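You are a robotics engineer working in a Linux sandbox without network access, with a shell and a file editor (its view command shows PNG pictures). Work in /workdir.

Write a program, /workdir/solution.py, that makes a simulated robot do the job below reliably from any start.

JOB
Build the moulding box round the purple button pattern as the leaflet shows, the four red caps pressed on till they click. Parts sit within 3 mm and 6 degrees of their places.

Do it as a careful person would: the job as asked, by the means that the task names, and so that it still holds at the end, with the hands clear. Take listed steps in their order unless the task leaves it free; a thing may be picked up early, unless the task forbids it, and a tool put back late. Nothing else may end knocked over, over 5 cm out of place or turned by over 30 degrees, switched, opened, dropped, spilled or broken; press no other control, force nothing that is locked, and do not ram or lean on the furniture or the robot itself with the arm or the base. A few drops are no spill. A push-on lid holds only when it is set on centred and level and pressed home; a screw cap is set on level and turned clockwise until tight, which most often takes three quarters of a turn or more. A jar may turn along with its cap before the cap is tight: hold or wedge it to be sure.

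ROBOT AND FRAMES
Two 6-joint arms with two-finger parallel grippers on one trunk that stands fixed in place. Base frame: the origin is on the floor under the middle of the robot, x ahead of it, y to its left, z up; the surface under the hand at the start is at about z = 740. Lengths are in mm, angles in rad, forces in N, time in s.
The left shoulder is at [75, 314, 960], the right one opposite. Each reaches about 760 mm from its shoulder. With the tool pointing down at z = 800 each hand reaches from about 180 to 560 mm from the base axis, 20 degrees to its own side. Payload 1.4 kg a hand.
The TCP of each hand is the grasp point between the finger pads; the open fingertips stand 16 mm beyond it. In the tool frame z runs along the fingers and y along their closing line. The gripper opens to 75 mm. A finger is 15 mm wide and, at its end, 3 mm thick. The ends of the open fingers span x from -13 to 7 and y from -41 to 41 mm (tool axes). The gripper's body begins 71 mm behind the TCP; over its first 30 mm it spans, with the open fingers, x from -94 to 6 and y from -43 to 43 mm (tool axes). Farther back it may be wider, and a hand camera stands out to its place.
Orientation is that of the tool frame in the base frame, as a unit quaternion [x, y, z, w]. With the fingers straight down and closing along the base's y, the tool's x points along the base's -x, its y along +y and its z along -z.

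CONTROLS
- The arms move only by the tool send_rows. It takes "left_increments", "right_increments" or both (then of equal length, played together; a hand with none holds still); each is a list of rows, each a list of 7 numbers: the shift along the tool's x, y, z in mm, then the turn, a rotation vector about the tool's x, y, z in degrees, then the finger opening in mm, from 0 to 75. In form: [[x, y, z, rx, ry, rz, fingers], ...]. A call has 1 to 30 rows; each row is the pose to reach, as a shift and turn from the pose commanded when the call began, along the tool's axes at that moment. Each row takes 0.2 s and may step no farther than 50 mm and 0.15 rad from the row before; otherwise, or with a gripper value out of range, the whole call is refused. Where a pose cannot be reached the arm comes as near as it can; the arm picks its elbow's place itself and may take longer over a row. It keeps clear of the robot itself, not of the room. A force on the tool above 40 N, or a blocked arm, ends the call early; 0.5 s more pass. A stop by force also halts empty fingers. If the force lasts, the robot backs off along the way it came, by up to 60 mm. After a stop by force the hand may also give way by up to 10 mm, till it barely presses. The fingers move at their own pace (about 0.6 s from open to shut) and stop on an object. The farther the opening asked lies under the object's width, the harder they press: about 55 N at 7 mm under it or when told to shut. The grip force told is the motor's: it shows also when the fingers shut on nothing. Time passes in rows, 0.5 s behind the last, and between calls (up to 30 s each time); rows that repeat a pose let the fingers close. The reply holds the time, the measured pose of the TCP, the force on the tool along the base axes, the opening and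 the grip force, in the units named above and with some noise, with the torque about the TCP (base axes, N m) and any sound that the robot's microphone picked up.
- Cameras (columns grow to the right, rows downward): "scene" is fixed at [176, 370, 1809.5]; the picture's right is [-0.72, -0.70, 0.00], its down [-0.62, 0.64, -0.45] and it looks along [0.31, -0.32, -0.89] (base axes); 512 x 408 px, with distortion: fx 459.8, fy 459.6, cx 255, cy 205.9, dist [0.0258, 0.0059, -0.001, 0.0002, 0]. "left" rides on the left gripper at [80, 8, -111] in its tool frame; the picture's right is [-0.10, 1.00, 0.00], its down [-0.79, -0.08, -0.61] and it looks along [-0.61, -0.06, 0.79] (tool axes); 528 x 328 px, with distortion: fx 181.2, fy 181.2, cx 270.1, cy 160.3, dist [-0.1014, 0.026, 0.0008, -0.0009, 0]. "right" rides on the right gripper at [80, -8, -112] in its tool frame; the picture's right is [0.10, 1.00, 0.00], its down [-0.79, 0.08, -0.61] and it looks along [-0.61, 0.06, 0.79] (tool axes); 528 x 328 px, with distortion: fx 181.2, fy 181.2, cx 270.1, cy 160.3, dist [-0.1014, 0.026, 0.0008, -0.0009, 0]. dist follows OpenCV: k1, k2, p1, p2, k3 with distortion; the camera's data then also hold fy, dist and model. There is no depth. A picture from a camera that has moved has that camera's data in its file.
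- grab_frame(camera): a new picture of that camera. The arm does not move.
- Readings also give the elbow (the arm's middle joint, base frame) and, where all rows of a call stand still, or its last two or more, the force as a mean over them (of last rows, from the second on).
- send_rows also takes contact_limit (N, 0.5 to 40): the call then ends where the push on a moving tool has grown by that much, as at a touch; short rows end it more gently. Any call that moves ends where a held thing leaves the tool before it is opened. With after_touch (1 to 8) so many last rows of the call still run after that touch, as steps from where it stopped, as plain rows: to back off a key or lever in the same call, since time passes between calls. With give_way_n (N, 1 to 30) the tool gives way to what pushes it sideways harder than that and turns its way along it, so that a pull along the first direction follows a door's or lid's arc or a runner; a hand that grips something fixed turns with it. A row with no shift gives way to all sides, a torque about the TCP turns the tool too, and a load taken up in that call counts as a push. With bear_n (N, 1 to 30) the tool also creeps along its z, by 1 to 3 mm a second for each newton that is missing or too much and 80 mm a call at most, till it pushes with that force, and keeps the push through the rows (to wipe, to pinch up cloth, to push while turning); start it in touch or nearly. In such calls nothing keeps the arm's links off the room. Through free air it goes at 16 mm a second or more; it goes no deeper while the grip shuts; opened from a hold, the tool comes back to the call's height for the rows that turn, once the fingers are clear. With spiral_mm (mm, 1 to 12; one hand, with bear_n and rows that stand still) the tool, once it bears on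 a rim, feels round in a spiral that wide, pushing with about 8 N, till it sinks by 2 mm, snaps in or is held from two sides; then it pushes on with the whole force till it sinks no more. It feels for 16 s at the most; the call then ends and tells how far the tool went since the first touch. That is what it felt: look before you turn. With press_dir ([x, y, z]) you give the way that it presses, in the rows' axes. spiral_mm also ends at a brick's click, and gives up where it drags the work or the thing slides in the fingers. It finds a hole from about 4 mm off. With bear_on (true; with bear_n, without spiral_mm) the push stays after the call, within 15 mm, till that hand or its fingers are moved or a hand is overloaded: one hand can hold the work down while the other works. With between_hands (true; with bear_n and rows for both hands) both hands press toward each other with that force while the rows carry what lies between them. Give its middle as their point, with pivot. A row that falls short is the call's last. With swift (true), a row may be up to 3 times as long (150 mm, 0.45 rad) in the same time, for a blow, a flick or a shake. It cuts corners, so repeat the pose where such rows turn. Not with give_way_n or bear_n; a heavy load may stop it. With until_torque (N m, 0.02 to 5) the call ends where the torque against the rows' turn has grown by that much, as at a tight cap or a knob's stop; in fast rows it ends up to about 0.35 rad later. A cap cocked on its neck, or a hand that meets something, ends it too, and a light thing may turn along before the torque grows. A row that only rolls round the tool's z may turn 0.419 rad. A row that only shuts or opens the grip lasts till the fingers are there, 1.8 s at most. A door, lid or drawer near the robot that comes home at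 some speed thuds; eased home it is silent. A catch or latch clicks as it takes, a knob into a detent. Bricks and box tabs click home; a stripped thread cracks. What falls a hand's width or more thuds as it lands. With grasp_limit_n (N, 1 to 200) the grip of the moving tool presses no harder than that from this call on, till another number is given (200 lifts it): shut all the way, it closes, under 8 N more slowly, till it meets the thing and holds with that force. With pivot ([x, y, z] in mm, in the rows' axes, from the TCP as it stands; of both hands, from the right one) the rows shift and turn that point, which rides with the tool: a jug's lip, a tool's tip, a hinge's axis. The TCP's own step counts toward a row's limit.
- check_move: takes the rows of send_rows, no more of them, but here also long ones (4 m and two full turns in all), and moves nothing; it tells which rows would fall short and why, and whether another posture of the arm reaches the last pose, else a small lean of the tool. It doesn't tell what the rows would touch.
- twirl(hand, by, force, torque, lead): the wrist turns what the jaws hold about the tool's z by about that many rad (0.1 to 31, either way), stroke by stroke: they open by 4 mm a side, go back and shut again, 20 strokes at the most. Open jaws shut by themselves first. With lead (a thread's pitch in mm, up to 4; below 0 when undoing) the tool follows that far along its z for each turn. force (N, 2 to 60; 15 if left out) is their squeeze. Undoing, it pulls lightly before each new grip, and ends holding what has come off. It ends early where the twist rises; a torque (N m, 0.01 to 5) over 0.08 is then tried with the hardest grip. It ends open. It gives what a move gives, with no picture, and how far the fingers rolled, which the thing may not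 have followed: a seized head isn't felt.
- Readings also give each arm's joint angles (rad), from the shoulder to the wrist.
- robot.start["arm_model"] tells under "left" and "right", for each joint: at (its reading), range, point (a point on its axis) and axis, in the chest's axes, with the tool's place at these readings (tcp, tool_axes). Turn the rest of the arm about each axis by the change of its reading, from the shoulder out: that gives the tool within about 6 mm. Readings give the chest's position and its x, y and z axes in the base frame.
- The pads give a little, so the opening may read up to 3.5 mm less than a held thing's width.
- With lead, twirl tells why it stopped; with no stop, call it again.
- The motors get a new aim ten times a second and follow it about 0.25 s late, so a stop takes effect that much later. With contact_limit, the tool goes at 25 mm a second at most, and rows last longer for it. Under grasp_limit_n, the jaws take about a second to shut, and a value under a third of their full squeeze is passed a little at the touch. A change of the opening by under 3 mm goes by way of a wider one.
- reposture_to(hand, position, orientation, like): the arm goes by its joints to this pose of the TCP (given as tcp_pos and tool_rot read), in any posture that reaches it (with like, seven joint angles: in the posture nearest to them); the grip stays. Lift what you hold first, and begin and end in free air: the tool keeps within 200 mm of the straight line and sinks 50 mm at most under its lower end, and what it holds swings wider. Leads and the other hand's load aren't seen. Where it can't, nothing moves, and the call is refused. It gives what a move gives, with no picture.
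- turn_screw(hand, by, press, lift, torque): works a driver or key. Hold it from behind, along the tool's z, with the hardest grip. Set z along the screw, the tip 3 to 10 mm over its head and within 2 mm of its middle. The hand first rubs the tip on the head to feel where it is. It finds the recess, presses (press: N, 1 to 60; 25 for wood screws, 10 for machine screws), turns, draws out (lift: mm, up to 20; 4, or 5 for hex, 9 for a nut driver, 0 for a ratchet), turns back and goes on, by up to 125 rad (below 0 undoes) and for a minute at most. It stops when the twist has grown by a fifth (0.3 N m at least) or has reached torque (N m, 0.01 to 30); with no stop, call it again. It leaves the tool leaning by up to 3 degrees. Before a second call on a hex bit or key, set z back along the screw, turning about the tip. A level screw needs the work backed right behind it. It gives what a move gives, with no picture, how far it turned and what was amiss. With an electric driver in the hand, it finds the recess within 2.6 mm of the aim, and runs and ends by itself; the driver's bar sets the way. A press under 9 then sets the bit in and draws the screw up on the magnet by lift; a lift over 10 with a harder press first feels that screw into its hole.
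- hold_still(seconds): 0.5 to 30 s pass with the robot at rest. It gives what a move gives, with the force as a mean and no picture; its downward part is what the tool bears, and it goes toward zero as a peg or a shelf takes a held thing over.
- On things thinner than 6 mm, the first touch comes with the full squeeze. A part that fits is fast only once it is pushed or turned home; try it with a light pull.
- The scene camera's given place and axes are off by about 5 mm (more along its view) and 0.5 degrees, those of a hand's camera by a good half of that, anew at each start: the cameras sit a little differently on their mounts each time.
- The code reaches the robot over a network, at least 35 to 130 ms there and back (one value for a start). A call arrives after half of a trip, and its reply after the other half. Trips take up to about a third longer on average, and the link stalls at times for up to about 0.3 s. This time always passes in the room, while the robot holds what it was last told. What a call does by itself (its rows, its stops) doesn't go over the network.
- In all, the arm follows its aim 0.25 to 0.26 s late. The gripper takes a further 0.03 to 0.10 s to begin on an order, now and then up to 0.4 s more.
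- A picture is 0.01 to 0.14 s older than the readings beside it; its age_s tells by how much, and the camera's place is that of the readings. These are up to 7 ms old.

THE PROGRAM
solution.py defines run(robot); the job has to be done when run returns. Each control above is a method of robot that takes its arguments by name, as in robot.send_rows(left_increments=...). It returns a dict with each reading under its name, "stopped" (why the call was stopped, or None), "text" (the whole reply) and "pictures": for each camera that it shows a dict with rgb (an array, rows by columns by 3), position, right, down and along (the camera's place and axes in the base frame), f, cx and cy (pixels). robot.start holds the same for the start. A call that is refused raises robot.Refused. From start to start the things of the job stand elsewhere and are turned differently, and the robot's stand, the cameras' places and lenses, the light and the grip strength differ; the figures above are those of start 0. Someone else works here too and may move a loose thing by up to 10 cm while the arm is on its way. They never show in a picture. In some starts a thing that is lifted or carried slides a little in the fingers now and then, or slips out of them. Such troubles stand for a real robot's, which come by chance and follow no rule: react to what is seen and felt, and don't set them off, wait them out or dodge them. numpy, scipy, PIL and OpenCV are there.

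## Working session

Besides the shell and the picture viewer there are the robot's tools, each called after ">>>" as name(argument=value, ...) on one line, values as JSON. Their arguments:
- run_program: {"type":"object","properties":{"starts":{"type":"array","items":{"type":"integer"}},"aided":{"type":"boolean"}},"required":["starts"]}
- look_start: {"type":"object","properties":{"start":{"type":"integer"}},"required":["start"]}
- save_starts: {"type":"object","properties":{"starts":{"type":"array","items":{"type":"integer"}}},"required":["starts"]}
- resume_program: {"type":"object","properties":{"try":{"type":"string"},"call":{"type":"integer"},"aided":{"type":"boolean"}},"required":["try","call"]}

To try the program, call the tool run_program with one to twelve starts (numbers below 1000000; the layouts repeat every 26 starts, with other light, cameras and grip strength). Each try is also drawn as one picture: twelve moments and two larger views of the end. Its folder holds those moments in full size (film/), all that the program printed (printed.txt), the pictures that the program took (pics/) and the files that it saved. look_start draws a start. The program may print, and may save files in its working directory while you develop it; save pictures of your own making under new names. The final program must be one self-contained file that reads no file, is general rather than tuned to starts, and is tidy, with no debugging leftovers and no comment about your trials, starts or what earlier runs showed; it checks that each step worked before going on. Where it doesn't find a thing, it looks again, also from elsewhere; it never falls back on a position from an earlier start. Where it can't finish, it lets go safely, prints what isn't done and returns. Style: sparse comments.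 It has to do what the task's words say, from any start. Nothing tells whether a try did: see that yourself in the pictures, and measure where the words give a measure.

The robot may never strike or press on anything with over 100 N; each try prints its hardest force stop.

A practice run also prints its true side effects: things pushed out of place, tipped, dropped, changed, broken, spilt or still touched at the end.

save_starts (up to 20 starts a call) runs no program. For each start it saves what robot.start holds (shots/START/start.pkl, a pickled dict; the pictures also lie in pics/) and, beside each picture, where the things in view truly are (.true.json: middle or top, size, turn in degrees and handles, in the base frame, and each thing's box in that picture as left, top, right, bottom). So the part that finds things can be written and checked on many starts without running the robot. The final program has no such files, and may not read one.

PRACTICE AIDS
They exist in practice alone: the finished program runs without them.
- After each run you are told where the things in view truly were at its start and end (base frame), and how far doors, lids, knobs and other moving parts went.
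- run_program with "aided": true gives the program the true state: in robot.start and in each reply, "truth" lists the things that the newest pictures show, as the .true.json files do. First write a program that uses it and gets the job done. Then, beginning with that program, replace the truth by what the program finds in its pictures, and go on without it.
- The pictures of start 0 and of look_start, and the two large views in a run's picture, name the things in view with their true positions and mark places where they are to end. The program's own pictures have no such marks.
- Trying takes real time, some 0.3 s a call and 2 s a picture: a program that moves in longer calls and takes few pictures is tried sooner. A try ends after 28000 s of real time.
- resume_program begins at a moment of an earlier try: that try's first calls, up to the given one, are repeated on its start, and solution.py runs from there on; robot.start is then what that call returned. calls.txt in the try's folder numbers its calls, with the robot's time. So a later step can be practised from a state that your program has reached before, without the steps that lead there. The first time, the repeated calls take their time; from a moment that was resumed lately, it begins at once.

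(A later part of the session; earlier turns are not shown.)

```bash
cd /workdir; cat src/1_geom.py src/2_shapes.py src/3_kit.py
```

```text
import functools
import itertools
import math

import cv2
import numpy as np
from scipy.spatial import ConvexHull
from scipy.spatial.transform import Rotation

X, Y, Z = np.eye(3)
SIDES = ("left", "right")


# ---------------------------------------------------------------- frames

def norm(v):
    return float(np.linalg.norm(v))


def unit(v):
    v = np.asarray(v, float)
    return v / np.maximum(np.linalg.norm(v, axis=-1, keepdims=True), 1e-12)


def rotation(vec):
    return cv2.Rodrigues(np.asarray(vec, float).reshape(3, 1))[0]


def rotvec(R):
    return Rotation.from_matrix(R).as_rotvec()


def turn(axis, degrees):
    return rotation(unit(axis) * math.radians(degrees))


def frame(p=(0, 0, 0), R=None):
    T = np.eye(4)
    T[:3, 3] = p
    if R is not None:
        T[:3, :3] = R
    return T


def inverse(T):
    return frame(-T[:3, :3].T @ T[:3, 3], T[:3, :3].T)


def apply(T, points):
    return np.asarray(points, float) @ T[:3, :3].T + T[:3, 3]


def shifted(T, offset):
    return frame(T[:3, 3] + offset, T[:3, :3])


def nudged(T, d):
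    """T shifted by d[:3] and turned by d[3:] about its own origin, in the parent's axes."""
    return frame(T[:3, 3] + d[:3], rotation(d[3:]) @ T[:3, :3])


def gap(T, start):
    """The nudge that takes start to T."""
    return np.r_[T[:3, 3] - start[:3, 3], rotvec(T[:3, :3] @ start[:3, :3].T)]


def pivoted(about, d):
    """The motion that shifts a point by d[:3] and turns all else about it by d[3:]."""
    return frame(about + d[:3], rotation(d[3:])) @ frame(-np.asarray(about))


def spread_of(shift, degrees):
    """Covariance of a nudge from its standard deviations."""
    return np.diag(np.r_[np.ones(3) * shift, np.ones(3) * np.radians(degrees)] ** 2)


def twice(R):
    return np.kron(np.eye(2), R)


def skew(v):
    return np.array([[0, -v[2], v[1]], [v[2], 0, -v[0]], [-v[1], v[0], 0.0]])


def angle(a, b):
    return math.degrees(math.acos(np.clip(unit(a) @ unit(b), -1, 1)))


def wrap(degrees):
    return (degrees + 180) % 360 - 180


def heading(v):
    return math.degrees(math.atan2(v[1], v[0]))


def swing(a, b):
    """The shortest rotation that takes direction a to direction b."""
    axis = np.cross(a, b)
    if norm(axis) < 1e-9:
        axis = np.cross(a, X if abs(unit(a)[0]) < 0.9 else Y)
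    return turn(axis, angle(a, b))


def tool_down(azimuth, lean=0.0, roll=0.0):
    """Fingers down, spun by roll, then leant so that their tips point out along the azimuth."""
    return turn(Z, azimuth) @ turn(Y, -lean) @ turn(Z, roll) @ np.diag([-1.0, 1.0, -1.0])


# ---------------------------------------------------------------- kinematics

class Kinematics:
    """Closed-form model of one arm: yaw, three pitches, wrist yaw and roll."""

    JOINTS = [0, 1, 3, 4, 5, 6]
    STRAIGHT = np.array([0, math.pi / 2, 0, 0, math.pi / 2, 0])

    def __init__(self, model, chest):
        T, points, axes = np.eye(4), [], []
        for j, q in zip(self.JOINTS, self.STRAIGHT):
            point, axis = np.add(model["point"][j], chest), unit(model["axis"][j])
            points.append(apply(T, point))
            axes.append(T[:3, :3] @ axis)
            R = rotation(axis * (q - model["at"][j]))
            T = T @ frame(point - R @ point, R)
        tcp = apply(T, np.add(model["tcp"], chest))
        self.low, self.high = np.array(model["range"])[self.JOINTS].T
        self.base = np.array([points[0][0], points[0][1], points[1][2]])
        self.offset = points[1][0] - points[0][0]
        self.upper = points[2][0] - points[1][0]
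        fore = points[3] - points[2]
        self.fore, self.crook = math.hypot(fore[0], fore[2]), math.atan2(fore[2], fore[0])
        self.link = points[4][0] - points[3][0]
        self.hand = np.array([points[3][2] - tcp[2], 0, tcp[0] - points[4][0]])
        self.signs = np.sign([axes[0][2], axes[4][2], axes[5][0]])

    def chain(self, q):
        """The tool's pose, and a point on each joint's axis with that axis."""
        yaw = self.signs[0] * q[0]
        out, across = np.array([math.cos(yaw), math.sin(yaw), 0]), np.array([-math.sin(yaw), math.cos(yaw), 0])
        pitch = q[1] - math.pi / 2 + np.array([0, q[2] - self.crook, q[2] + q[3]])
        links = np.cos(pitch)[:, None] * out - np.sin(pitch)[:, None] * Z
        shoulder = self.base + self.offset * out
        elbow, wrist, knuckle = shoulder + np.cumsum(links * [[self.upper], [self.fore], [self.link]], axis=0)
        up = math.sin(pitch[2]) * out + math.cos(pitch[2]) * Z
        side, roll = self.signs[1] * (q[4] - math.pi / 2), self.signs[2] * q[5]
        z = math.cos(side) * links[2] + math.sin(side) * across
        y = math.cos(side) * across - math.sin(side) * links[2]
        R = np.array([math.sin(roll) * y - math.cos(roll) * up, math.cos(roll) * y + math.sin(roll) * up, z]).T
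        points = np.array([self.base, shoulder, elbow, wrist, knuckle, knuckle])
        axes = np.array([self.signs[0] * Z, across, across, across, self.signs[1] * up, self.signs[2] * z])
        return frame(knuckle + R @ self.hand, R), points, axes

    def pose(self, q):
        return self.chain(q)[0]

    def jacobian(self, q):
        T, points, axes = self.chain(q)
        return np.vstack([np.cross(axes, T[:3, 3] - points).T, axes.T])

    def solve(self, T, least_bend=0.0):
        """Joint angles for one pose or a stack of poses; the arm stretches toward one too far."""
        R, x, z = T[..., :3, :3], T[..., :3, 0], T[..., :3, 2]
        knuckle = T[..., :3, 3] - R @ self.hand - self.base
        yaw = np.arctan2(knuckle[..., 1], knuckle[..., 0])
        out = np.stack([np.cos(yaw), np.sin(yaw), 0 * yaw], -1)
        across = np.stack([-np.sin(yaw), np.cos(yaw), 0 * yaw], -1)
        side = np.arcsin(np.clip((z * across).sum(-1), -1, 1))
        pitch = np.arctan2(-z[..., 2], (z * out).sum(-1))
        up = np.sin(pitch)[..., None] * out + np.cos(pitch)[..., None] * Z
        roll = np.arctan2((T[..., :3, 1] * up).sum(-1), -(x * up).sum(-1))
        r = np.hypot(knuckle[..., 0], knuckle[..., 1]) - self.offset - self.link * np.cos(pitch)
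        drop = -knuckle[..., 2] - self.link * np.sin(pitch)
        cosine = (r * r + drop * drop - self.upper ** 2 - self.fore ** 2) / (2 * self.upper * self.fore)
        bend = np.arccos(np.clip(cosine, -1, math.cos(least_bend)))
        upper = np.arctan2(drop, r) - np.arctan2(self.fore * np.sin(bend), self.upper + self.fore * np.cos(bend))
        elbow = bend + self.crook
        return np.stack([self.signs[0] * yaw, upper + math.pi / 2, elbow, pitch - upper - elbow,
                         self.signs[1] * side + math.pi / 2, self.signs[2] * roll], -1)

    def slack(self, q):
        """How far (rad) the posture is from the nearest joint limit or the stretched elbow."""
        room = np.minimum(q - self.low, self.high - q)
        room[..., 2] = np.minimum(room[..., 2], (q[..., 2] - self.crook) / 3)
        return room.min(-1)

    def loads(self, q):
        """Rough torques (N m) of the arm's own weight on its joints."""
        T, points, axes = self.chain(q)
        centres = np.vstack([(points[1:4] + points[2:5]) / 2, points[4] + 60 * T[:3, 2]])
        levers = (np.cross(centres - points[:, None], -Z) * axes[:, None]).sum(-1)
        return (levers * (np.arange(4) >= np.minimum(np.arange(6) - 1, 3)[:, None])) @ [0.012, 0.009, 0.004, 0.008]

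    def refine(self, q, T):
        """Joint angles that agree both with rounded readings and with the pose read."""
        weight = np.array([10.0] * 3 + [1200.0] * 3)
        J = self.jacobian(q) * weight[:, None]
        return q + np.linalg.solve(J.T @ J + np.eye(6) / 0.0006 ** 2, J.T @ (gap(T, self.pose(q)) * weight))

    def joints_of(self, reply, side):
        T = frame(reply[side + "_tcp_pos"], Rotation.from_quat(reply[side + "_tool_rot"]).as_matrix())
        return self.refine(np.array(reply[side + "_joint angles"])[self.JOINTS], T)


# ---------------------------------------------------------------- shapes

COLOURS = {
    "table": (158, 155, 149), "board": (170, 143, 115), "wood": (205, 165, 108), "plate": (235, 224, 206),
    "paper": (240, 229, 210), "post": (102, 101, 99), "steel": (145, 139, 130), "finger": (48, 46, 44),
    "red": (230, 72, 58), "green": (82, 160, 75), "yellow": (240, 200, 55), "blue": (95, 142, 188),
    "purple": (168, 124, 196), "grey": (120, 121, 121), "hole": (25, 25, 25),
}
STUFF = list(COLOURS)
PALETTE = np.array(list(COLOURS.values()), float)


class Solid:
    """The convex hull of some points. Only marked solids are matched against pictures."""

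    def __init__(self, points, stuff, marked=True):
        hull = ConvexHull(points)
        points = np.asarray(points, float)
        same = np.abs(hull.equations[:, None] - hull.equations).max(-1) < 1e-5
        first, face = np.unique(same.argmax(1), return_inverse=True)
        self.planes = hull.equations[first]
        self.corners = points[hull.vertices]
        edges = [(*np.delete(hull.simplices[i], k), face[i], face[n])
                 for i, row in enumerate(hull.neighbors) for k, n in enumerate(row) if face[i] < face[n]]
        edges = np.array(edges)
        self.ends, self.faces = points[edges[:, :2]], self.planes[edges[:, 2:]]
        self.stuff, self.marked = STUFF.index(stuff), marked
        self.centre = (self.corners.min(0) + self.corners.max(0)) / 2
        self.radius = np.linalg.norm(self.corners - self.centre, axis=1).max()

    def skin(self, spacing):
        """Points about evenly spread over the corners, edges and faces."""
        points = [self.corners]
        points += [np.linspace(a, b, math.ceil(norm(b - a) / spacing) + 1) for a, b in self.ends]
        grid = np.stack(np.meshgrid(*map(np.arange, self.corners.min(0), self.corners.max(0), [spacing] * 3)), -1)
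        grid = grid.reshape(-1, 3)
        height = grid @ self.planes[:, :3].T + self.planes[:, 3]
        under = (height.max(1) < 0) & (height.max(1) > -spacing)
        points.append((grid - height.max(1)[:, None] * self.planes[height.argmax(1), :3])[under])
        points = np.vstack(points)
        return points[np.sort(np.unique(np.round(points / (0.7 * spacing)), axis=0, return_index=True)[1])]


def box(x, y, z, stuff, bevel=0.0, marked=True):
    corners = np.array(list(itertools.product(x, y, z)), float)
    inward = np.sign(corners.mean(0) - corners) * bevel
    return Solid(np.vstack([corners + inward * (1 - axis) for axis in np.eye(3)]), stuff, marked)


def lathe(profile, stuff, at=(0, 0, 0), facets=24, marked=True):
    a = np.arange(facets) * 2 * math.pi / facets
    grow = 1 + (1 - math.cos(math.pi / facets)) * 2 / 3
    rings = [np.c_[r * grow * np.cos(a), r * grow * np.sin(a), z + 0 * a] for r, z in profile]
    return Solid(np.vstack(rings) + at, stuff, marked)


class Shape:
    """A rigid union of convex solids."""

    def __init__(self, solids):
        self.solids = solids
        self.centres = np.array([s.centre for s in solids])
        self.radii = np.array([s.radius for s in solids])
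        self.stuffs = np.array([s.stuff for s in solids])
        self.corners = np.vstack([s.corners for s in solids])
        marked = [s for s in solids if s.marked]
        self.ends = np.vstack([s.ends for s in marked] + [np.zeros((0, 2, 3))])
        self.faces = np.vstack([s.faces for s in marked] + [np.zeros((0, 2, 4))])
        self.owner = np.repeat([i for i, s in enumerate(solids) if s.marked], [len(s.ends) for s in marked]).astype(int)

    def cast(self, origin, rays):
        """Distance, solid and surface normal of each unit ray's first hit."""
        depth, which, normal = np.full(len(rays), np.inf), np.zeros(len(rays), int), np.zeros((len(rays), 3))
        offset = self.centres - origin
        along = rays @ offset.T
        near = ((offset ** 2).sum(1) - along ** 2 < self.radii ** 2) & (along > -self.radii)
        for k in np.flatnonzero(near.any(0)):
            rows, planes = np.flatnonzero(near[:, k]), self.solids[k].planes
            slope = rays[rows] @ planes[:, :3].T
            slope[np.abs(slope) < 1e-9] = 1e-9
            t = -(planes[:, :3] @ origin + planes[:, 3]) / slope
            entries = np.where(slope < 0, t, -np.inf)
            entry = entries.max(1)
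            hit = (entry < np.where(slope > 0, t, np.inf).min(1)) & (entry > 0) & (entry < depth[rows])
            rows = rows[hit]
            depth[rows], which[rows], normal[rows] = entry[hit], k, planes[entries[hit].argmax(1), :3]
        return depth, which, normal

    def outline(self, eye):
        """Edges that are silhouettes or sharp creases from this point of view."""
        front = self.faces[:, :, :3] @ eye + self.faces[:, :, 3] > 0
        sharp = (self.faces[:, 0, :3] * self.faces[:, 1, :3]).sum(1) < 0.5
        keep = (front[:, 0] != front[:, 1]) | (front[:, 0] & sharp)
        return self.ends[keep], self.owner[keep]

    def clearance(self, points, reach):
        """A lower bound on each point's distance from the shape; negative inside, reach at most."""
        result = np.full(len(points), float(reach))
        apart = (points ** 2).sum(1)[:, None] - 2 * points @ self.centres.T + (self.centres ** 2).sum(1)
        near = apart < (self.radii + reach) ** 2
        for k in np.flatnonzero(near.any(0)):
            rows, planes = np.flatnonzero(near[:, k]), self.solids[k].planes
            result[rows] = np.minimum(result[rows], (points[rows] @ planes[:, :3].T + planes[:, 3]).max(1))
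        return result


class Body:
    def __init__(self, shape, pose=np.eye(4), marked=False):
        self.shape, self.pose, self.marked = shape, pose, marked

    def moved(self, motion):
        return Body(self.shape, motion @ self.pose, self.marked)


class Ground:
    """A height map of the bench, in 1 mm cells."""

    CORNER, SIZE = np.array([-400, -640]), (780, 1240)
    MARGINS = (0, 2, 4, 7, 12, 22)

    def __init__(self, bodies, under=None):
        self.height = np.full(self.SIZE, TABLE, np.float32) if under is None else under.height.copy()
        for body in bodies:
            for solid in body.shape.solids:
                self.stamp(solid, body.pose)

    def stamp(self, solid, pose):
        corners = apply(pose, solid.corners)[:, :2] - self.CORNER
        low = np.clip(np.floor(corners.min(0)), 0, self.SIZE).astype(int)
        high = np.clip(np.ceil(corners.max(0)) + 1, 0, self.SIZE).astype(int)
        x, y = np.arange(low[0], high[0])[:, None] + self.CORNER[0], np.arange(low[1], high[1]) + self.CORNER[1]
        top, bottom = np.full(high - low, np.inf), np.full(high - low, -np.inf)
        for a, b, c, d in solid.planes @ inverse(pose):
            c = c if abs(c) > 1e-6 else 1e-6
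            level = (0.01 - a * x - b * y - d) / c
            top, bottom = (np.minimum(top, level), bottom) if c > 0 else (top, np.maximum(bottom, level))
        cells = self.height[low[0]:high[0], low[1]:high[1]]
        np.maximum(cells, np.where(top >= bottom, top, TABLE), out=cells)

    def grown(self):
        maps = [self.height]
        for step in np.diff(self.MARGINS):
            maps.append(cv2.dilate(maps[-1], cv2.getStructuringElement(cv2.MORPH_ELLIPSE, (2 * step + 1,) * 2)))
        return np.stack(maps, -1).reshape(-1, len(maps))

    def shrunk(self):
        return cv2.erode(self.height, np.ones((3, 3))).ravel()

    def cells(self, points):
        ij = np.clip((points[..., :2] - self.CORNER + 0.5).astype(int), 0, np.subtract(self.SIZE, 1))
        return ij[..., 0] * self.SIZE[1] + ij[..., 1]

    def clearance(self, points):
        """How far each point is from what stands on the bench, 24 mm at most."""
        above = points[..., 2:].astype(np.float32) - self.grown[self.cells(points)]
        return np.minimum(above, np.float32(self.MARGINS) * 1.05 + 0.9).max(-1)

    def lift(self, points):
        """How far each set of points must rise, or may sink, to rest on the bench."""
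        return (self.shrunk[self.cells(points)] - points[..., 2]).max(-1)


def placed(poses, points):
    """The points as each of a stack of poses puts them."""
    return points @ np.swapaxes(poses[..., :3, :3], -1, -2) + poses[..., None, :3, 3]


# ---------------------------------------------------------------- the kit
# All places are in the base's frame: its middle at board level, x toward the leaflet, y toward the wall racks.

BENCH_LEVEL, TABLE, PLATE, POCKET, POST, STUD, WALL, NOTCH = 748.5, -8.5, 20.0, 15.3, 68.0, 6.8, 47.5, 40.7
POSTS = [(52, 68), (52, -68), (-52, 68), (-52, -68)]
PEGS = [(0, 54), (0, -54)]
RACKS, RACK_Y, RAIL = {"short wall": (-90, -30), "notched wall": (30, 90)}, 245, 11.8
RELIEF = [[(-29, -11), (-29, 11), (-9, 0)]] + [[(x, -11), (x, 11), (x + 7, 11), (x + 7, -11)] for x in (8, 20)]
PINCH = np.array([0, 0, 9.0])
QUARTERS = list(itertools.product((-1, 1), (-1, 1)))


def board_shape():
    solids = [box((-199.6, 329.1), (-369.3, 369.3), (TABLE, 0), "board"),
              box((-230, 700), (-800, 800), (-40, TABLE), "table", marked=False),
              box((27.1, 62.9), (-217.9, -182.1), (0, 25.9), "wood"),
              Solid([(x + d, y, z) for x, z in ((132.2, 6.2), (283.1, 268.4)) for y in (-209.7, 209.7) for d in (0, 2)],
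                    "paper")]
    for s, t in QUARTERS:
        solids.append(box((s * 85.9, s * 95.4), (t * 75.8, t * 110.4), (0, 7.85), "wood"))
        solids.append(box((s * 60.8, s * 95.4), (t * 100.8, t * 110.4), (0, 7.85), "wood"))
    for name, half in (("short wall", 34.8), ("notched wall", 49.9)):
        for x, s in itertools.product(RACKS[name], (-1, 1)):
            solids.append(box((x + s * 3.7, x + s * 11.3), (RACK_Y - half, RACK_Y + half), (0, RAIL), "wood"))
    return Shape(solids)


def base_shape():
    def peg(x, y, z):
        return lathe([(3, z), (3, z + STUD - 1.5), (1.8, z + STUD)], "steel", (x, y, 0), 8, marked=False)

    long, wide, half, slot = 99.87, 84.85, 11.87, 3.5
    solids = [box((-wide, wide), (-long, long), (0, POCKET), "plate")] + [peg(x, y, PLATE) for x, y in PEGS]
    for s in (-1, 1):
        solids.append(box((s * 27.8, s * wide), (-long, long), (0, PLATE), "plate"))
        solids.append(box((-wide, wide), (s * 40.8, s * long), (0, PLATE), "plate"))
    for x, y in POSTS:
        solids.append(peg(x, y, POST))
        for along_x, along_y in (((-4.9, half),) * 2, ((slot, half), (-half, half)), ((-half, half), (slot, half)),
                                 ((-half, -slot),) * 2):
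            solids.append(box(x + np.sign(x) * np.array(along_x), y + np.sign(y) * np.array(along_y),
                              (PLATE, POST), "post"))
    return Shape(solids)


def finger_solids(width):
    slices = [(15.3, 3.0, -6, -0.2), (-8.8, 7.0, -28.3, 0.7), (-50, 24, -60, 2.2), (-62, 27, -94, 2.2)]
    return [Solid([(x, s * (width / 2 + y), z) for z, outer, back, inner in slices[i:i + 2]
                   for x in (5.7, back) for y in (inner, outer)], "finger", marked=i < 2)
            for i in range(3) for s in (-1, 1)]


PALM = box((-94, 8), (-50, 50), (-170, -62), "finger", marked=False)
HAND_CAMERA = [box((66, 102), (-24, 24), (-134, -96), "finger", 8, False),
               box((8, 80), (-12, 12), (-165, -112), "finger", 4, False)]


@functools.lru_cache(None)
def hand_shape(half_millimetres):
    return Shape(finger_solids(half_millimetres / 2) + [PALM])


@functools.lru_cache(None)
def hand_points(width):
    """Points on the hand, with the room that each should keep."""
    spacings = [4, 4, 9, 9, 18, 18, 25, 12, 20]
    points = np.vstack([s.skin(d) for s, d in zip(finger_solids(width) + [PALM] + HAND_CAMERA, spacings)])
    return points, np.interp(-points[:, 2], [0, 60], [1.0, 5.0])


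class Kind:
    """A sort of part. Its frame stands in the middle of its foot, with x along its length.

    grips: (centre, closing axis, width, cost). rock: how far (degrees) the jaws may be aslant when they take it.
    entry: the height from which it is let into its seat. lets: (height, roll, pitch, cost) at which it may be let go.
    """

    def __init__(self, name, solids, middle, spins, rests, grips, rock, entry, lets):
        self.name, self.shape, self.middle = name, Shape(solids), np.array([0, 0, middle])
        self.grips, self.rock, self.entry = grips, rock, entry
        self.colour = STUFF[solids[0].stuff]
        self.radius = np.linalg.norm(self.shape.corners - self.middle, axis=1).max()
        self.points = np.vstack([s.skin(min(6, self.radius / 4)) for s in solids if s.marked])
        self.round = spins > 2
        self.spins = np.array([frame(R=turn(Z, a)) for a in np.arange(spins) * 360 / spins])
        self.rests = [np.eye(3)] + [turn(axis, degrees) for axis, degrees in rests]
        self.lets = np.unique(np.vstack([np.array([(0, 0, 0, 0)] + lets) * [1, s, s, 1] for s in (-1, 1)]), axis=0)

    def grasps(self):
        """Tool poses in the part's frame, with the width and the cost of each."""
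        rows = []
        for (centre, axis, width, cost), lean in itertools.product(self.grips, range(-180, 180, 6)):
            for y in (axis, -axis):
                z = -Z if y[2] == 0 else Y
                pose = frame(centre, turn(y, lean) @ np.array([np.cross(y, z), y, z]).T) @ frame(-PINCH)
                points, room = hand_points(round(width + 6))
                if (self.shape.clearance(apply(pose, points), 8) > room).all():
                    rows.append((pose, width, cost))
        return tuple(map(np.array, zip(*rows)))


def kit():
    over, side = (X, 180), (X, 90)
    relief = [Solid([(x, y, z) for x, y in ring for z in (16, 18)], "purple", False) for ring in RELIEF]
    thick, wall_lets = (-2.87, 2.87), [(8, 0, 0, 0.6), (16, 0, 0, 1), (16, 2, 0, 1.6), (30, 3.5, 0, 3), (38, 7, 0, 5)]
    pitches = [(0, 0, 5, 1), (0, 0, 10, 3)]
    kinds = [
        Kind("pattern", [box((-39.95, 39.95), (-26.95, 26.95), (0, 16), "purple", 0.7)] + relief, 8, 1, [over, side, (X, -90)],
             [((x, 0, z), Y, 54, abs(x) / 30 + (z > 14) * 0.3) for x in (-24, -12, 0, 12, 24) for z in (14, 16)],
             10, PLATE - POCKET, [(0, 4, 0, 0.7), (0, 8, 0, 2), (0, 12, 0, 4)]),
        Kind("cone", [lathe([(7.87, 0), (7.87, 12.6), (5.25, 19.25), (4.4, 19.9)], "green")], 10, 36, [side, over],
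             [((x, 0, z), Y, 16, cost) for x, z, cost in ((0, 8, 0.5), (0, 11, 0), (0, 13, 0.3), (0, 15, 1), (0, 17, 2), (3.5, 9, 2))],
             12, STUD, pitches + [(2.5, 0, 0, 1), (2.5, 0, 5, 2)]),
        Kind("notched wall", [box((-62.5, 62.5), thick, (0, NOTCH), "blue", 0.6)]
             + [box((s * 15.9, s * 62.5), thick, (0, WALL), "blue", 0.6) for s in (-1, 1)], 23, 2, [side, over],
             [((x, 0, z), Y, 6, abs(x) / 40 + (z > 30) * 0.2) for x in (-24, -12, 0, 12, 24) for z in (29, 36)]
             + [((x, 0, z), X, 46.5, 1 + (z - 50) / 2) for x in (-39.25, 39.25) for z in (50, 51.5)],
             18, POST - PLATE, wall_lets),
        Kind("short wall", [box((-46.4, 46.4), thick, (0, WALL), "blue", 0.7)], 23.7, 2, [side, (Y, 90)],
             [((x, 0, z), Y, 6, abs(x) / 40 + (z - 36) / 20) for x in (-30, -20, -10, 0, 10, 20, 30) for z in (36, 43)],
             18, POST - PLATE, wall_lets),
        Kind("cap", [lathe([(13.8, 0), (13.8, 12.9), (12.8, 13.9)], "red")], 7, 36, [over, side],
             [((0, 0, z), Y, 28, cost) for z, cost in ((3, 1), (7, 0.6), (11, 0), (12.5, 0.4))], 12, STUD, pitches),
        Kind("bridge", [box((-66.2, 66.2), (-15, 15), (4, 20.4), "grey")]
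             + [box((s * 57.1, s * 66.2), (-15, 15), (0, 20.4), "grey") for s in (-1, 1)]
             + [lathe([(6.8, 3.9), (6.8, 20.5)], "hole", facets=16)], 12, 2, [side, over],
             [((x, 0, z), Y, 30, abs(x) / 30 + (z - 14) / 10) for x in (-30, -15, 0, 15, 30) for z in (14, 18)],
             24, WALL - NOTCH, [(0, 5, 0, 1), (0, 10, 0, 3)]),
        Kind("pin", [lathe([(3.95, 0), (5.75, 3), (5.75, 51)], "yellow", facets=16),
                     lathe([(5.75, 50.5), (12.7, 58.2), (12.7, 70.8), (12, 71.5)], "yellow")], 52, 36, [side, over],
             [((0, 0, z), Y, 26, cost) for z, cost in ((66, 0), (68, 0.3))], 12, 45, [(10, 0, 0, 0.5), (20, 0, 0, 1)]),
    ]
    return {kind.name: kind for kind in kinds}


BOARD, BASE, KINDS = board_shape(), base_shape(), kit()
```

```bash
cd /workdir; cat src/4_vision.py
```

```text
# ---------------------------------------------------------------- pictures

CHROMA_TESTS = {
    "red": lambda warm, tint: (tint > 0.5) & (warm > 1.1),
    "green": lambda warm, tint: (tint < -0.45) & (warm < 0.75),
    "yellow": lambda warm, tint: (warm - 3 * tint > 1.6) & (warm > 0.75) & (tint < 0.05),
    "blue": lambda warm, tint: (warm < -0.12) & (tint < 0.25) & (tint > -0.4),
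    "purple": lambda warm, tint: (tint > 0.3) & (warm < 0.5),
    "grey": lambda warm, tint: (np.abs(warm - 0.06) < 0.25) & (np.abs(tint) < 0.2),
    "board": lambda warm, tint: (np.abs(warm - 0.7) < 0.3) & (np.abs(tint) < 0.2),
}
WIDE, NARROW = (12, 10, 8, 6, 5), (5, 4, 3, 2.5, 2)
RNG = np.random.default_rng(0)


def features(rgb):
    """Log brightness and two chroma channels."""
    rgb = np.asarray(rgb, np.float32)
    r, g, b = rgb[..., 0], rgb[..., 1], rgb[..., 2]
    total = r + g + b + 36
    return np.stack([np.log(total), 6 * (r - g) / total, 6 * (b - (r + g) / 2) / total], -1)


def sample(image, uv):
    grid = np.asarray(uv, np.float32).reshape(len(uv), -1, 2)
    values = cv2.remap(image, grid, None, cv2.INTER_LINEAR, borderMode=cv2.BORDER_REPLICATE)
    return values.reshape(uv.shape[:-1] + image.shape[2:])


class Picture:
    """One camera frame. Its pose has x to the right, y down and z along the view."""

    def __init__(self, data, balance=(1, 1, 1)):
        self.raw = np.asarray(data["rgb"], np.float32)
        self.rebalance(balance)
        self.size = np.array(self.raw.shape[1::-1])
        self.focal = np.array([data["f"], data.get("fy", data["f"])], float)
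        self.centre = np.array([data["cx"], data["cy"]], float)
        self.dist = np.array(data.get("dist", np.zeros(5)), float)
        axes = Rotation.from_matrix(np.array([data["right"], data["down"], data["along"]]).T).as_matrix()
        self.read = frame(data["position"], axes)
        self.pose, self.robot = self.read.copy(), []

    def rebalance(self, balance):
        self.rgb = self.raw * np.float32(balance)
        self.features = features(self.rgb)
        chroma = cv2.GaussianBlur(self.features, (0, 0), 0.6)[..., 1:]
        self.warm, self.tint = chroma @ np.float32([0.53, -0.85]), chroma @ np.float32([0.85, 0.53])

    def coloured(self, colour):
        """1 where the picture has that colour, else 0."""
        return np.float32(CHROMA_TESTS[colour](self.warm, self.tint))

    def grid(self, step):
        u, v = (np.arange(0, n, step) + (step - 1) / 2 for n in self.size)
        return np.stack(np.meshgrid(u, v), -1)

    def stuff(self, bodies, step=4):
        """What the model shows at each pixel; -1 for nothing."""
        uv = self.grid(step)
        _, body, stuff, _ = cast(self.pose[:3, 3], self.rays(uv.reshape(-1, 2)), bodies)
        coarse = np.where(body < 0, -1, stuff).reshape(uv.shape[:2])
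        return coarse.repeat(step, 0).repeat(step, 1)[:self.size[1], :self.size[0]]

    def bend(self, xy):
        k1, k2, p1, p2, k3 = self.dist
        x, y = xy[..., 0], xy[..., 1]
        r2 = x * x + y * y
        radial = 1 + r2 * (k1 + r2 * (k2 + r2 * k3))
        return np.stack([x * radial + 2 * p1 * x * y + p2 * (r2 + 2 * x * x),
                         y * radial + 2 * p2 * x * y + p1 * (r2 + 2 * y * y)], -1)

    def pixels(self, points):
        local = apply(inverse(self.pose), points)
        xy = np.clip(local[..., :2] / np.maximum(local[..., 2:], 1.0), -3, 3)
        return np.where(local[..., 2:] > 15, self.bend(xy) * self.focal + self.centre, -1e4)

    def slopes(self, points):
        """Change of each point's pixel with its position."""
        return np.stack([self.pixels(points + 0.05 * a) - self.pixels(points - 0.05 * a) for a in np.eye(3)], -1) * 10

    def rays(self, uv):
        goal = np.clip((np.asarray(uv, float) - self.centre) / self.focal, -1.8, 1.8)
        xy = goal.copy()
        for _ in range(9):
            xy += (goal - self.bend(xy)) * 0.9
        return unit(np.concatenate([xy, np.ones_like(xy[..., :1])], -1)) @ self.pose[:3, :3].T

    def inside(self, uv, margin=3):
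        return ((uv > margin) & (uv < self.size - 1 - margin)).all(-1)

    def on_level(self, uv, z):
        rays, eye = self.rays(uv), self.pose[:3, 3]
        return eye + rays * ((z - eye[2]) / np.minimum(rays[..., 2], -1e-3))[..., None]


def cast(eye, rays, bodies):
    """Distance, body, stuff and normal of each ray's first hit; body -1 where there is none."""
    n = len(rays)
    depth, body, stuff, normal = np.full(n, np.inf), np.full(n, -1), np.zeros(n, int), np.tile(Z, (n, 1))
    for i, b in enumerate(bodies):
        R = b.pose[:3, :3]
        d, which, facing = b.shape.cast((eye - b.pose[:3, 3]) @ R, rays @ R)
        hit = d < depth
        depth[hit], body[hit], stuff[hit], normal[hit] = d[hit], i, b.shape.stuffs[which[hit]], facing[hit] @ R.T
    return depth, body, stuff, normal


class Edges:
    """Points on the model's visible edges, with the colour step that the picture should show there."""

    def __init__(self, picture, bodies, spacing=3.0):
        eye = picture.pose[:3, 3]
        ends, body, solid, pitch = [], [], [], []
        for i, b in enumerate(bodies):
            if b.marked:
                lines, owner = b.shape.outline(apply(inverse(b.pose), eye))
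                ends.append(apply(b.pose, lines))
                body.append(np.full(len(lines), i))
                solid.append(owner)
                pitch.append(np.clip(b.shape.radii[owner] / 50, 0.6, 2.5) * spacing)
        ends, body, solid, pitch = (np.concatenate(a) for a in (ends, body, solid, pitch))
        line, share = self.spread(picture, ends, pitch)
        points = ends[line, 0] + (ends[line, 1] - ends[line, 0]) * share[:, None]
        uv = picture.pixels(points)
        keep = picture.inside(uv) & (np.linalg.norm(points - eye, axis=1) > 50)
        keep[keep] = cast(eye, unit(points[keep] - eye), bodies)[0] > np.linalg.norm(points[keep] - eye, axis=1) - 0.6
        line, self.points, self.uv = line[keep], points[keep], uv[keep]
        self.body, self.solid = body[line], solid[line]
        self.slopes = picture.slopes(self.points)
        self.tangent = unit(np.einsum("nij,nj->ni", self.slopes, ends[line, 1] - ends[line, 0]))
        self.normal = self.tangent[:, ::-1] * [1, -1]
        self.describe(picture, bodies)

    @staticmethod
    def spread(picture, ends, pitch):
        """Shares along the lines that lie about evenly spaced in the picture."""
        cuts = np.ceil(np.linalg.norm(ends[:, 1] - ends[:, 0], axis=1) / 25).astype(int)
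        line = np.repeat(np.arange(len(ends)), cuts)
        start = (np.arange(len(line)) - np.repeat(np.cumsum(cuts) - cuts, cuts)) / cuts[line]
        a, b = (picture.pixels(ends[line, 0] + (ends[line, 1] - ends[line, 0]) * s[:, None])
                for s in (start, start + 1 / cuts[line]))
        shown = picture.inside(a, -60) & picture.inside(b, -60)
        length = np.where(shown, np.linalg.norm(b - a, axis=1) / pitch[line], 0)
        total = np.cumsum(length)
        marks = np.arange(0.5, total[-1], 1.0) if len(total) else np.zeros(0)
        piece = np.searchsorted(total, marks)
        return line[piece], start[piece] + (1 - (total[piece] - marks) / length[piece]) / cuts[line[piece]]

    def describe(self, picture, bodies):
        probes = self.uv[:, None] + self.normal[:, None] * np.array([-0.5, 0.5, -1.8, 1.8])[:, None]
        rays = picture.rays(probes.reshape(-1, 2))
        _, body, stuff, normal = cast(picture.pose[:3, 3], rays, bodies)
        glare = ((stuff == STUFF.index("red")) & (normal[:, 2] > 0.5) & (rays[:, 2] > -0.27)).reshape(-1, 4).any(1)
        shade = np.where(stuff == STUFF.index("paper"), 1, 0.58 + 0.42 * np.clip(normal[:, 2], -0.4, 1))
        look = features(PALETTE[stuff] * shade[:, None]).reshape(-1, 4, 3)
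        body, stuff = body.reshape(-1, 4), stuff.reshape(-1, 4)
        self.step = look[:, 1] - look[:, 0]
        self.contrast = np.linalg.norm(self.step, axis=1)
        plain = np.linalg.norm(look[:, 2:] - look[:, :2], axis=2).max(1) < 0.5 * self.contrast
        on_hand = (stuff[:, :2] == STUFF.index("finger")).all(1)
        certain = (body[:, :2] >= 0).all(1) | (np.linalg.norm(self.step[:, 1:], axis=1) > 0.8)
        self.select(plain & (self.contrast > 0.25) & certain & ~on_hand & ~glare)

    def select(self, keep):
        for name, value in list(vars(self).items()):
            setattr(self, name, value[keep])

    def motion(self, about):
        """Change of each pixel as the point is nudged about a centre: n x 2 x 6."""
        arm = self.points - about
        return np.concatenate([self.slopes, np.cross(arm[:, None], self.slopes)], -1)

    def across(self, picture, offsets):
        """The picture's colours along each normal."""
        line = self.uv[:, None] + self.normal[:, None] * offsets[:, None]
        return sum(sample(picture.rgb, line + t * self.tangent[:, None]) for t in (-0.7, 0, 0.7)) / 3

    def support(self, picture):
        """The share of the points that lie on some edge of the picture; glossy faces take on any colour."""
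        if len(self.uv) < 12:
            return 0.0
        look = features(self.across(picture, np.arange(-2.5, 2.6, 0.5)))
        rise = np.linalg.norm(look[:, 4:] - look[:, :-4], axis=2)
        return float(np.mean(rise[:, 1:-1].max(1) > np.maximum(rise[:, [0, -1]].max(1), 0.12)))

    def find(self, picture, reach):
        """Offsets along the normals to the picture's edges, and whether there is one."""
        s = np.arange(-reach - 2.5, reach + 2.6, 0.5)
        rgb = self.across(picture, s)
        look = features(rgb)
        rise = (look[:, 4:] - look[:, :-4]) @ (self.step / self.contrast[:, None] ** 2)[:, :, None]
        rise = rise[:, 3:-3, 0]
        score = np.minimum(rise, 0.6 + 0.1 * rise) * np.exp(-0.5 * (s[5:-5] / (1.2 * reach)) ** 2)
        rows, k = np.arange(len(rgb)), score.argmax(1)
        found = rise[rows, k] > 0.22
        window = rgb[rows[:, None], k[:, None] + np.arange(11)]
        change = window[:, 8:10].mean(1) - window[:, 1:3].mean(1)
        change -= 0.5 * change.mean(1, keepdims=True)
        slope = np.einsum("nkc,nc->nk", window[:, 2:] - window[:, :-2], unit(change))
        slope = np.maximum(slope - 0.35 * slope[:, 2:7].max(1, keepdims=True), 0) + 1e-9
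        bloom = 0.35 * np.clip(look[rows, k + 9, 0] - look[rows, k + 1, 0], -1.6, 1.6)
        return s[k + 5] + slope @ np.arange(-2, 2.1, 0.5) / slope.sum(1) + bloom, found


def search(picture, edges, about, spread, blurs, hidden, tries=400):
    """The nudge of the edges, within the given covariance, that lays them best on the picture."""
    some = RNG.permutation(len(edges.uv))[:320]
    arm, normal = (edges.points[some] - about).astype(np.float32), edges.normal[some].astype(np.float32)
    step = (edges.step[some] / edges.contrast[some, None] ** 2).astype(np.float32)
    root, view = np.linalg.cholesky(spread + 1e-12 * np.eye(6)), picture.pose[:3, :3]
    draws = RNG.normal(size=(3 * tries, 6))
    draws[0] = 0
    for blur in blurs:
        image = cv2.GaussianBlur(picture.features, (0, 0), blur * 0.7)
        image[hidden] = np.nan
        nudges = draws @ root.T
        R = (view.T @ Rotation.from_rotvec(nudges[:, 3:]).as_matrix()).astype(np.float32)
        t = ((about + nudges[:, :3] - picture.pose[:3, 3]) @ view).astype(np.float32)
        local = arm @ R.transpose(0, 2, 1) + t[:, None]
        uv = picture.bend(local[..., :2] / np.maximum(local[..., 2:], 10)) * np.float32(picture.focal)
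        uv += np.float32(picture.centre)
        rise = ((sample(image, uv + normal * blur) - sample(image, uv - normal * blur)) * step).sum(-1)
        rise = np.where(picture.inside(uv, 1) & np.isfinite(rise), np.clip(rise, -0.2, 0.7), 0.12)
        score = rise.mean(1) - 0.002 * (draws ** 2).sum(1)
        elite = draws[np.argsort(-score)[:tries // 20]]
        jitter = np.cov(elite.T) * 0.5 + 0.002 * np.eye(6)
        parents = elite[(RNG.random(tries) ** 2 * len(elite)).astype(int)]
        draws = np.vstack([elite[:5], parents + RNG.multivariate_normal(np.zeros(6), jitter, tries)])
    return root @ elite[0]


def robust_step(design, offsets, found, information, pull, scale, noise=0.8):
    """Robust least squares with a prior that pulls the step toward pull."""
    step = np.zeros(design.shape[1])
    for width in (2 * scale, 1.4 * scale, scale, scale):
        weight = found / (1 + ((offsets - design @ step) / width) ** 2) ** 2 / noise ** 2
        total = design.T @ (design * weight[:, None]) + information
        step = np.linalg.solve(total, design.T @ (weight * offsets) + information @ pull)
    return step, total, offsets - design @ step


class Fit:
    """The motion that lays bodies' edges on pictures. Each view is (picture, moving bodies, still bodies)."""

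    def __init__(self, views, about, spread, reaches=(3, 2), searches=()):
        self.views, self.about, self.nudge, self.spread = views, about, np.zeros(6), spread
        self.quality, self.count = 0.0, 0
        for k, blurs in enumerate(searches):
            picture = views[-1][0]
            edges = self.edges(*views[-1], 4)
            if len(edges.uv) >= 12:
                hidden = cv2.dilate(np.uint8(picture.stuff(picture.robot) >= 0), np.ones((7, 7))) > 0
                self.advance(search(picture, edges, about + self.nudge[:3], spread / 8 ** k, blurs, hidden))
        for reach in reaches:
            rows = [self.rows(view, reach) for view in views]
            design, offsets, found = (np.concatenate(column) for column in zip(*rows))
            if len(offsets) < 8:
                return
            step, total, rest = robust_step(design, offsets, found, np.linalg.inv(spread), -self.nudge, 0.4 * reach)
            self.advance(step)
            self.spread, self.count = np.linalg.inv(total), len(offsets)
            self.quality = float(np.mean(found & (np.abs(rest) < 1)))

    @property
    def motion(self):
        return pivoted(self.about, self.nudge)

    def support(self):
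        return self.edges(*self.views[-1], 2).support(self.views[-1][0])

    def advance(self, step):
        self.nudge = np.r_[self.nudge[:3] + step[:3], rotvec(rotation(step[3:]) @ rotation(self.nudge[3:]))]

    def edges(self, picture, moving, still, spacing):
        return Edges(picture, [body.moved(self.motion) for body in moving] + still, spacing)

    def rows(self, view, reach):
        edges = self.edges(*view, 3 if len(view[1]) > 1 else 2)
        if not len(edges.uv):
            return np.zeros((0, 6)), np.zeros(0), np.zeros(0, bool)
        design = np.einsum("ni,nij->nj", edges.normal, edges.motion(self.about + self.nudge[:3]))
        return design, *edges.find(view[0], reach)


def relief_evidence(picture, pose):
    """How much better the pattern's relief shows at this pose than turned end for end."""
    ends = np.array([(a, b) for ring in RELIEF for a, b in zip(ring, ring[1:] + ring[:1]) if math.dist(a, b) > 10], float)
    lines = ends[:, :1] + (ends[:, 1:] - ends[:, :1]) * np.linspace(0.15, 0.85, 9)[:, None]
    offsets, normals = np.linspace(-2.5, 2.5, 9), unit(ends[:, 1] - ends[:, 0])[:, ::-1] * [1, -1]
    flat = lines[:, :, None] + normals[:, None, None] * offsets[:, None]
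    contrasts, shown, eye = [], True, picture.pose[:3, 3]
    for sign in (1, -1):
        points = apply(pose, np.concatenate([sign * flat, 17 + 0 * flat[..., :1]], -1))
        middles = points[:, :, 4].reshape(-1, 3)
        clear = np.isinf(cast(eye, unit(middles - eye), picture.robot)[0]) & picture.inside(picture.pixels(middles))
        shown &= clear.reshape(len(ends), -1).mean(1) > 0.7
        light = np.median(sample(picture.features, picture.pixels(points))[..., 0], axis=1)
        contrasts.append(np.sqrt(np.ptp(light - np.outer(light @ offsets, offsets) / (2 * offsets @ offsets), axis=1)))
    return (contrasts[0] - contrasts[1])[shown].sum()


class Patch:
    """The piece of a picture round a place, as evidence for or against a part's silhouette there."""

    CELLS = 72

    def __init__(self, picture, kind, place, others):
        self.picture, self.kind = picture, kind
        eye, middle = picture.pose[:3, 3], picture.pixels(place)
        half = min(np.linalg.norm(picture.slopes(place), 2) * (1.3 * kind.radius + 14), 260)
        self.corner, self.step = middle - half, 2 * half / self.CELLS
        uv = self.corner + self.step * np.stack(np.meshgrid(*[np.arange(self.CELLS)] * 2), -1)
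        rays = picture.rays(uv.reshape(-1, 2))
        depth, body, stuff, _ = cast(eye, rays, others + picture.robot)
        height = eye[2] + rays[:, 2] * np.minimum(depth, 1e4)
        hidden = (depth < norm(place - eye)) & (height > max(place[2] - kind.middle[2] + 2, 2))
        stuff = np.where(body < 0, -1, stuff).reshape(uv.shape[:2])
        vote = 2 * sample(picture.coloured(kind.colour), uv) - 1
        alike = [kind.colour, "paper"] + (["post", "steel", "plate", "finger", "table"] if kind.colour == "grey" else [])
        doubtful = cv2.dilate(np.uint8(np.isin(stuff, [STUFF.index(s) for s in alike])), np.ones((3, 3))) > 0
        vote[doubtful] = np.minimum(vote[doubtful], 0)
        table = stuff == STUFF.index("table")
        if kind.colour == "grey" and table.any():
            light = sample(picture.features, uv)[..., 0]
            vote[table] += np.clip((np.median(light[table]) - light[table] - 0.08) * 4, -0.3, 0.3)
        vote[(hidden.reshape(vote.shape) & (vote < 0)) | ~picture.inside(uv, 0)] = 0
        self.vote = np.float32(vote)

    def silhouettes(self, poses):
        outlines = [np.int32(16 * np.clip((self.picture.pixels(placed(poses, s.corners)) - self.corner) / self.step,
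                                          -500, 500)) for s in self.kind.shape.solids if s.marked]
        for hulls in zip(*outlines):
            canvas = np.zeros(self.vote.shape, np.uint8)
            for hull in hulls:
                cv2.fillConvexPoly(canvas, cv2.convexHull(hull), 1, cv2.LINE_8, 4)
            yield canvas

    def scores(self, poses):
        return np.array([np.vdot(self.vote, canvas) for canvas in self.silhouettes(poses)])

    def tally(self, pose):
        """Shares of the silhouette that speak for the part and against it."""
        votes = self.vote[next(self.silhouettes(pose[None])) > 0]
        return np.array([np.maximum(votes, 0).sum(), np.maximum(-votes, 0).sum()]) / max(len(votes), 1)
```

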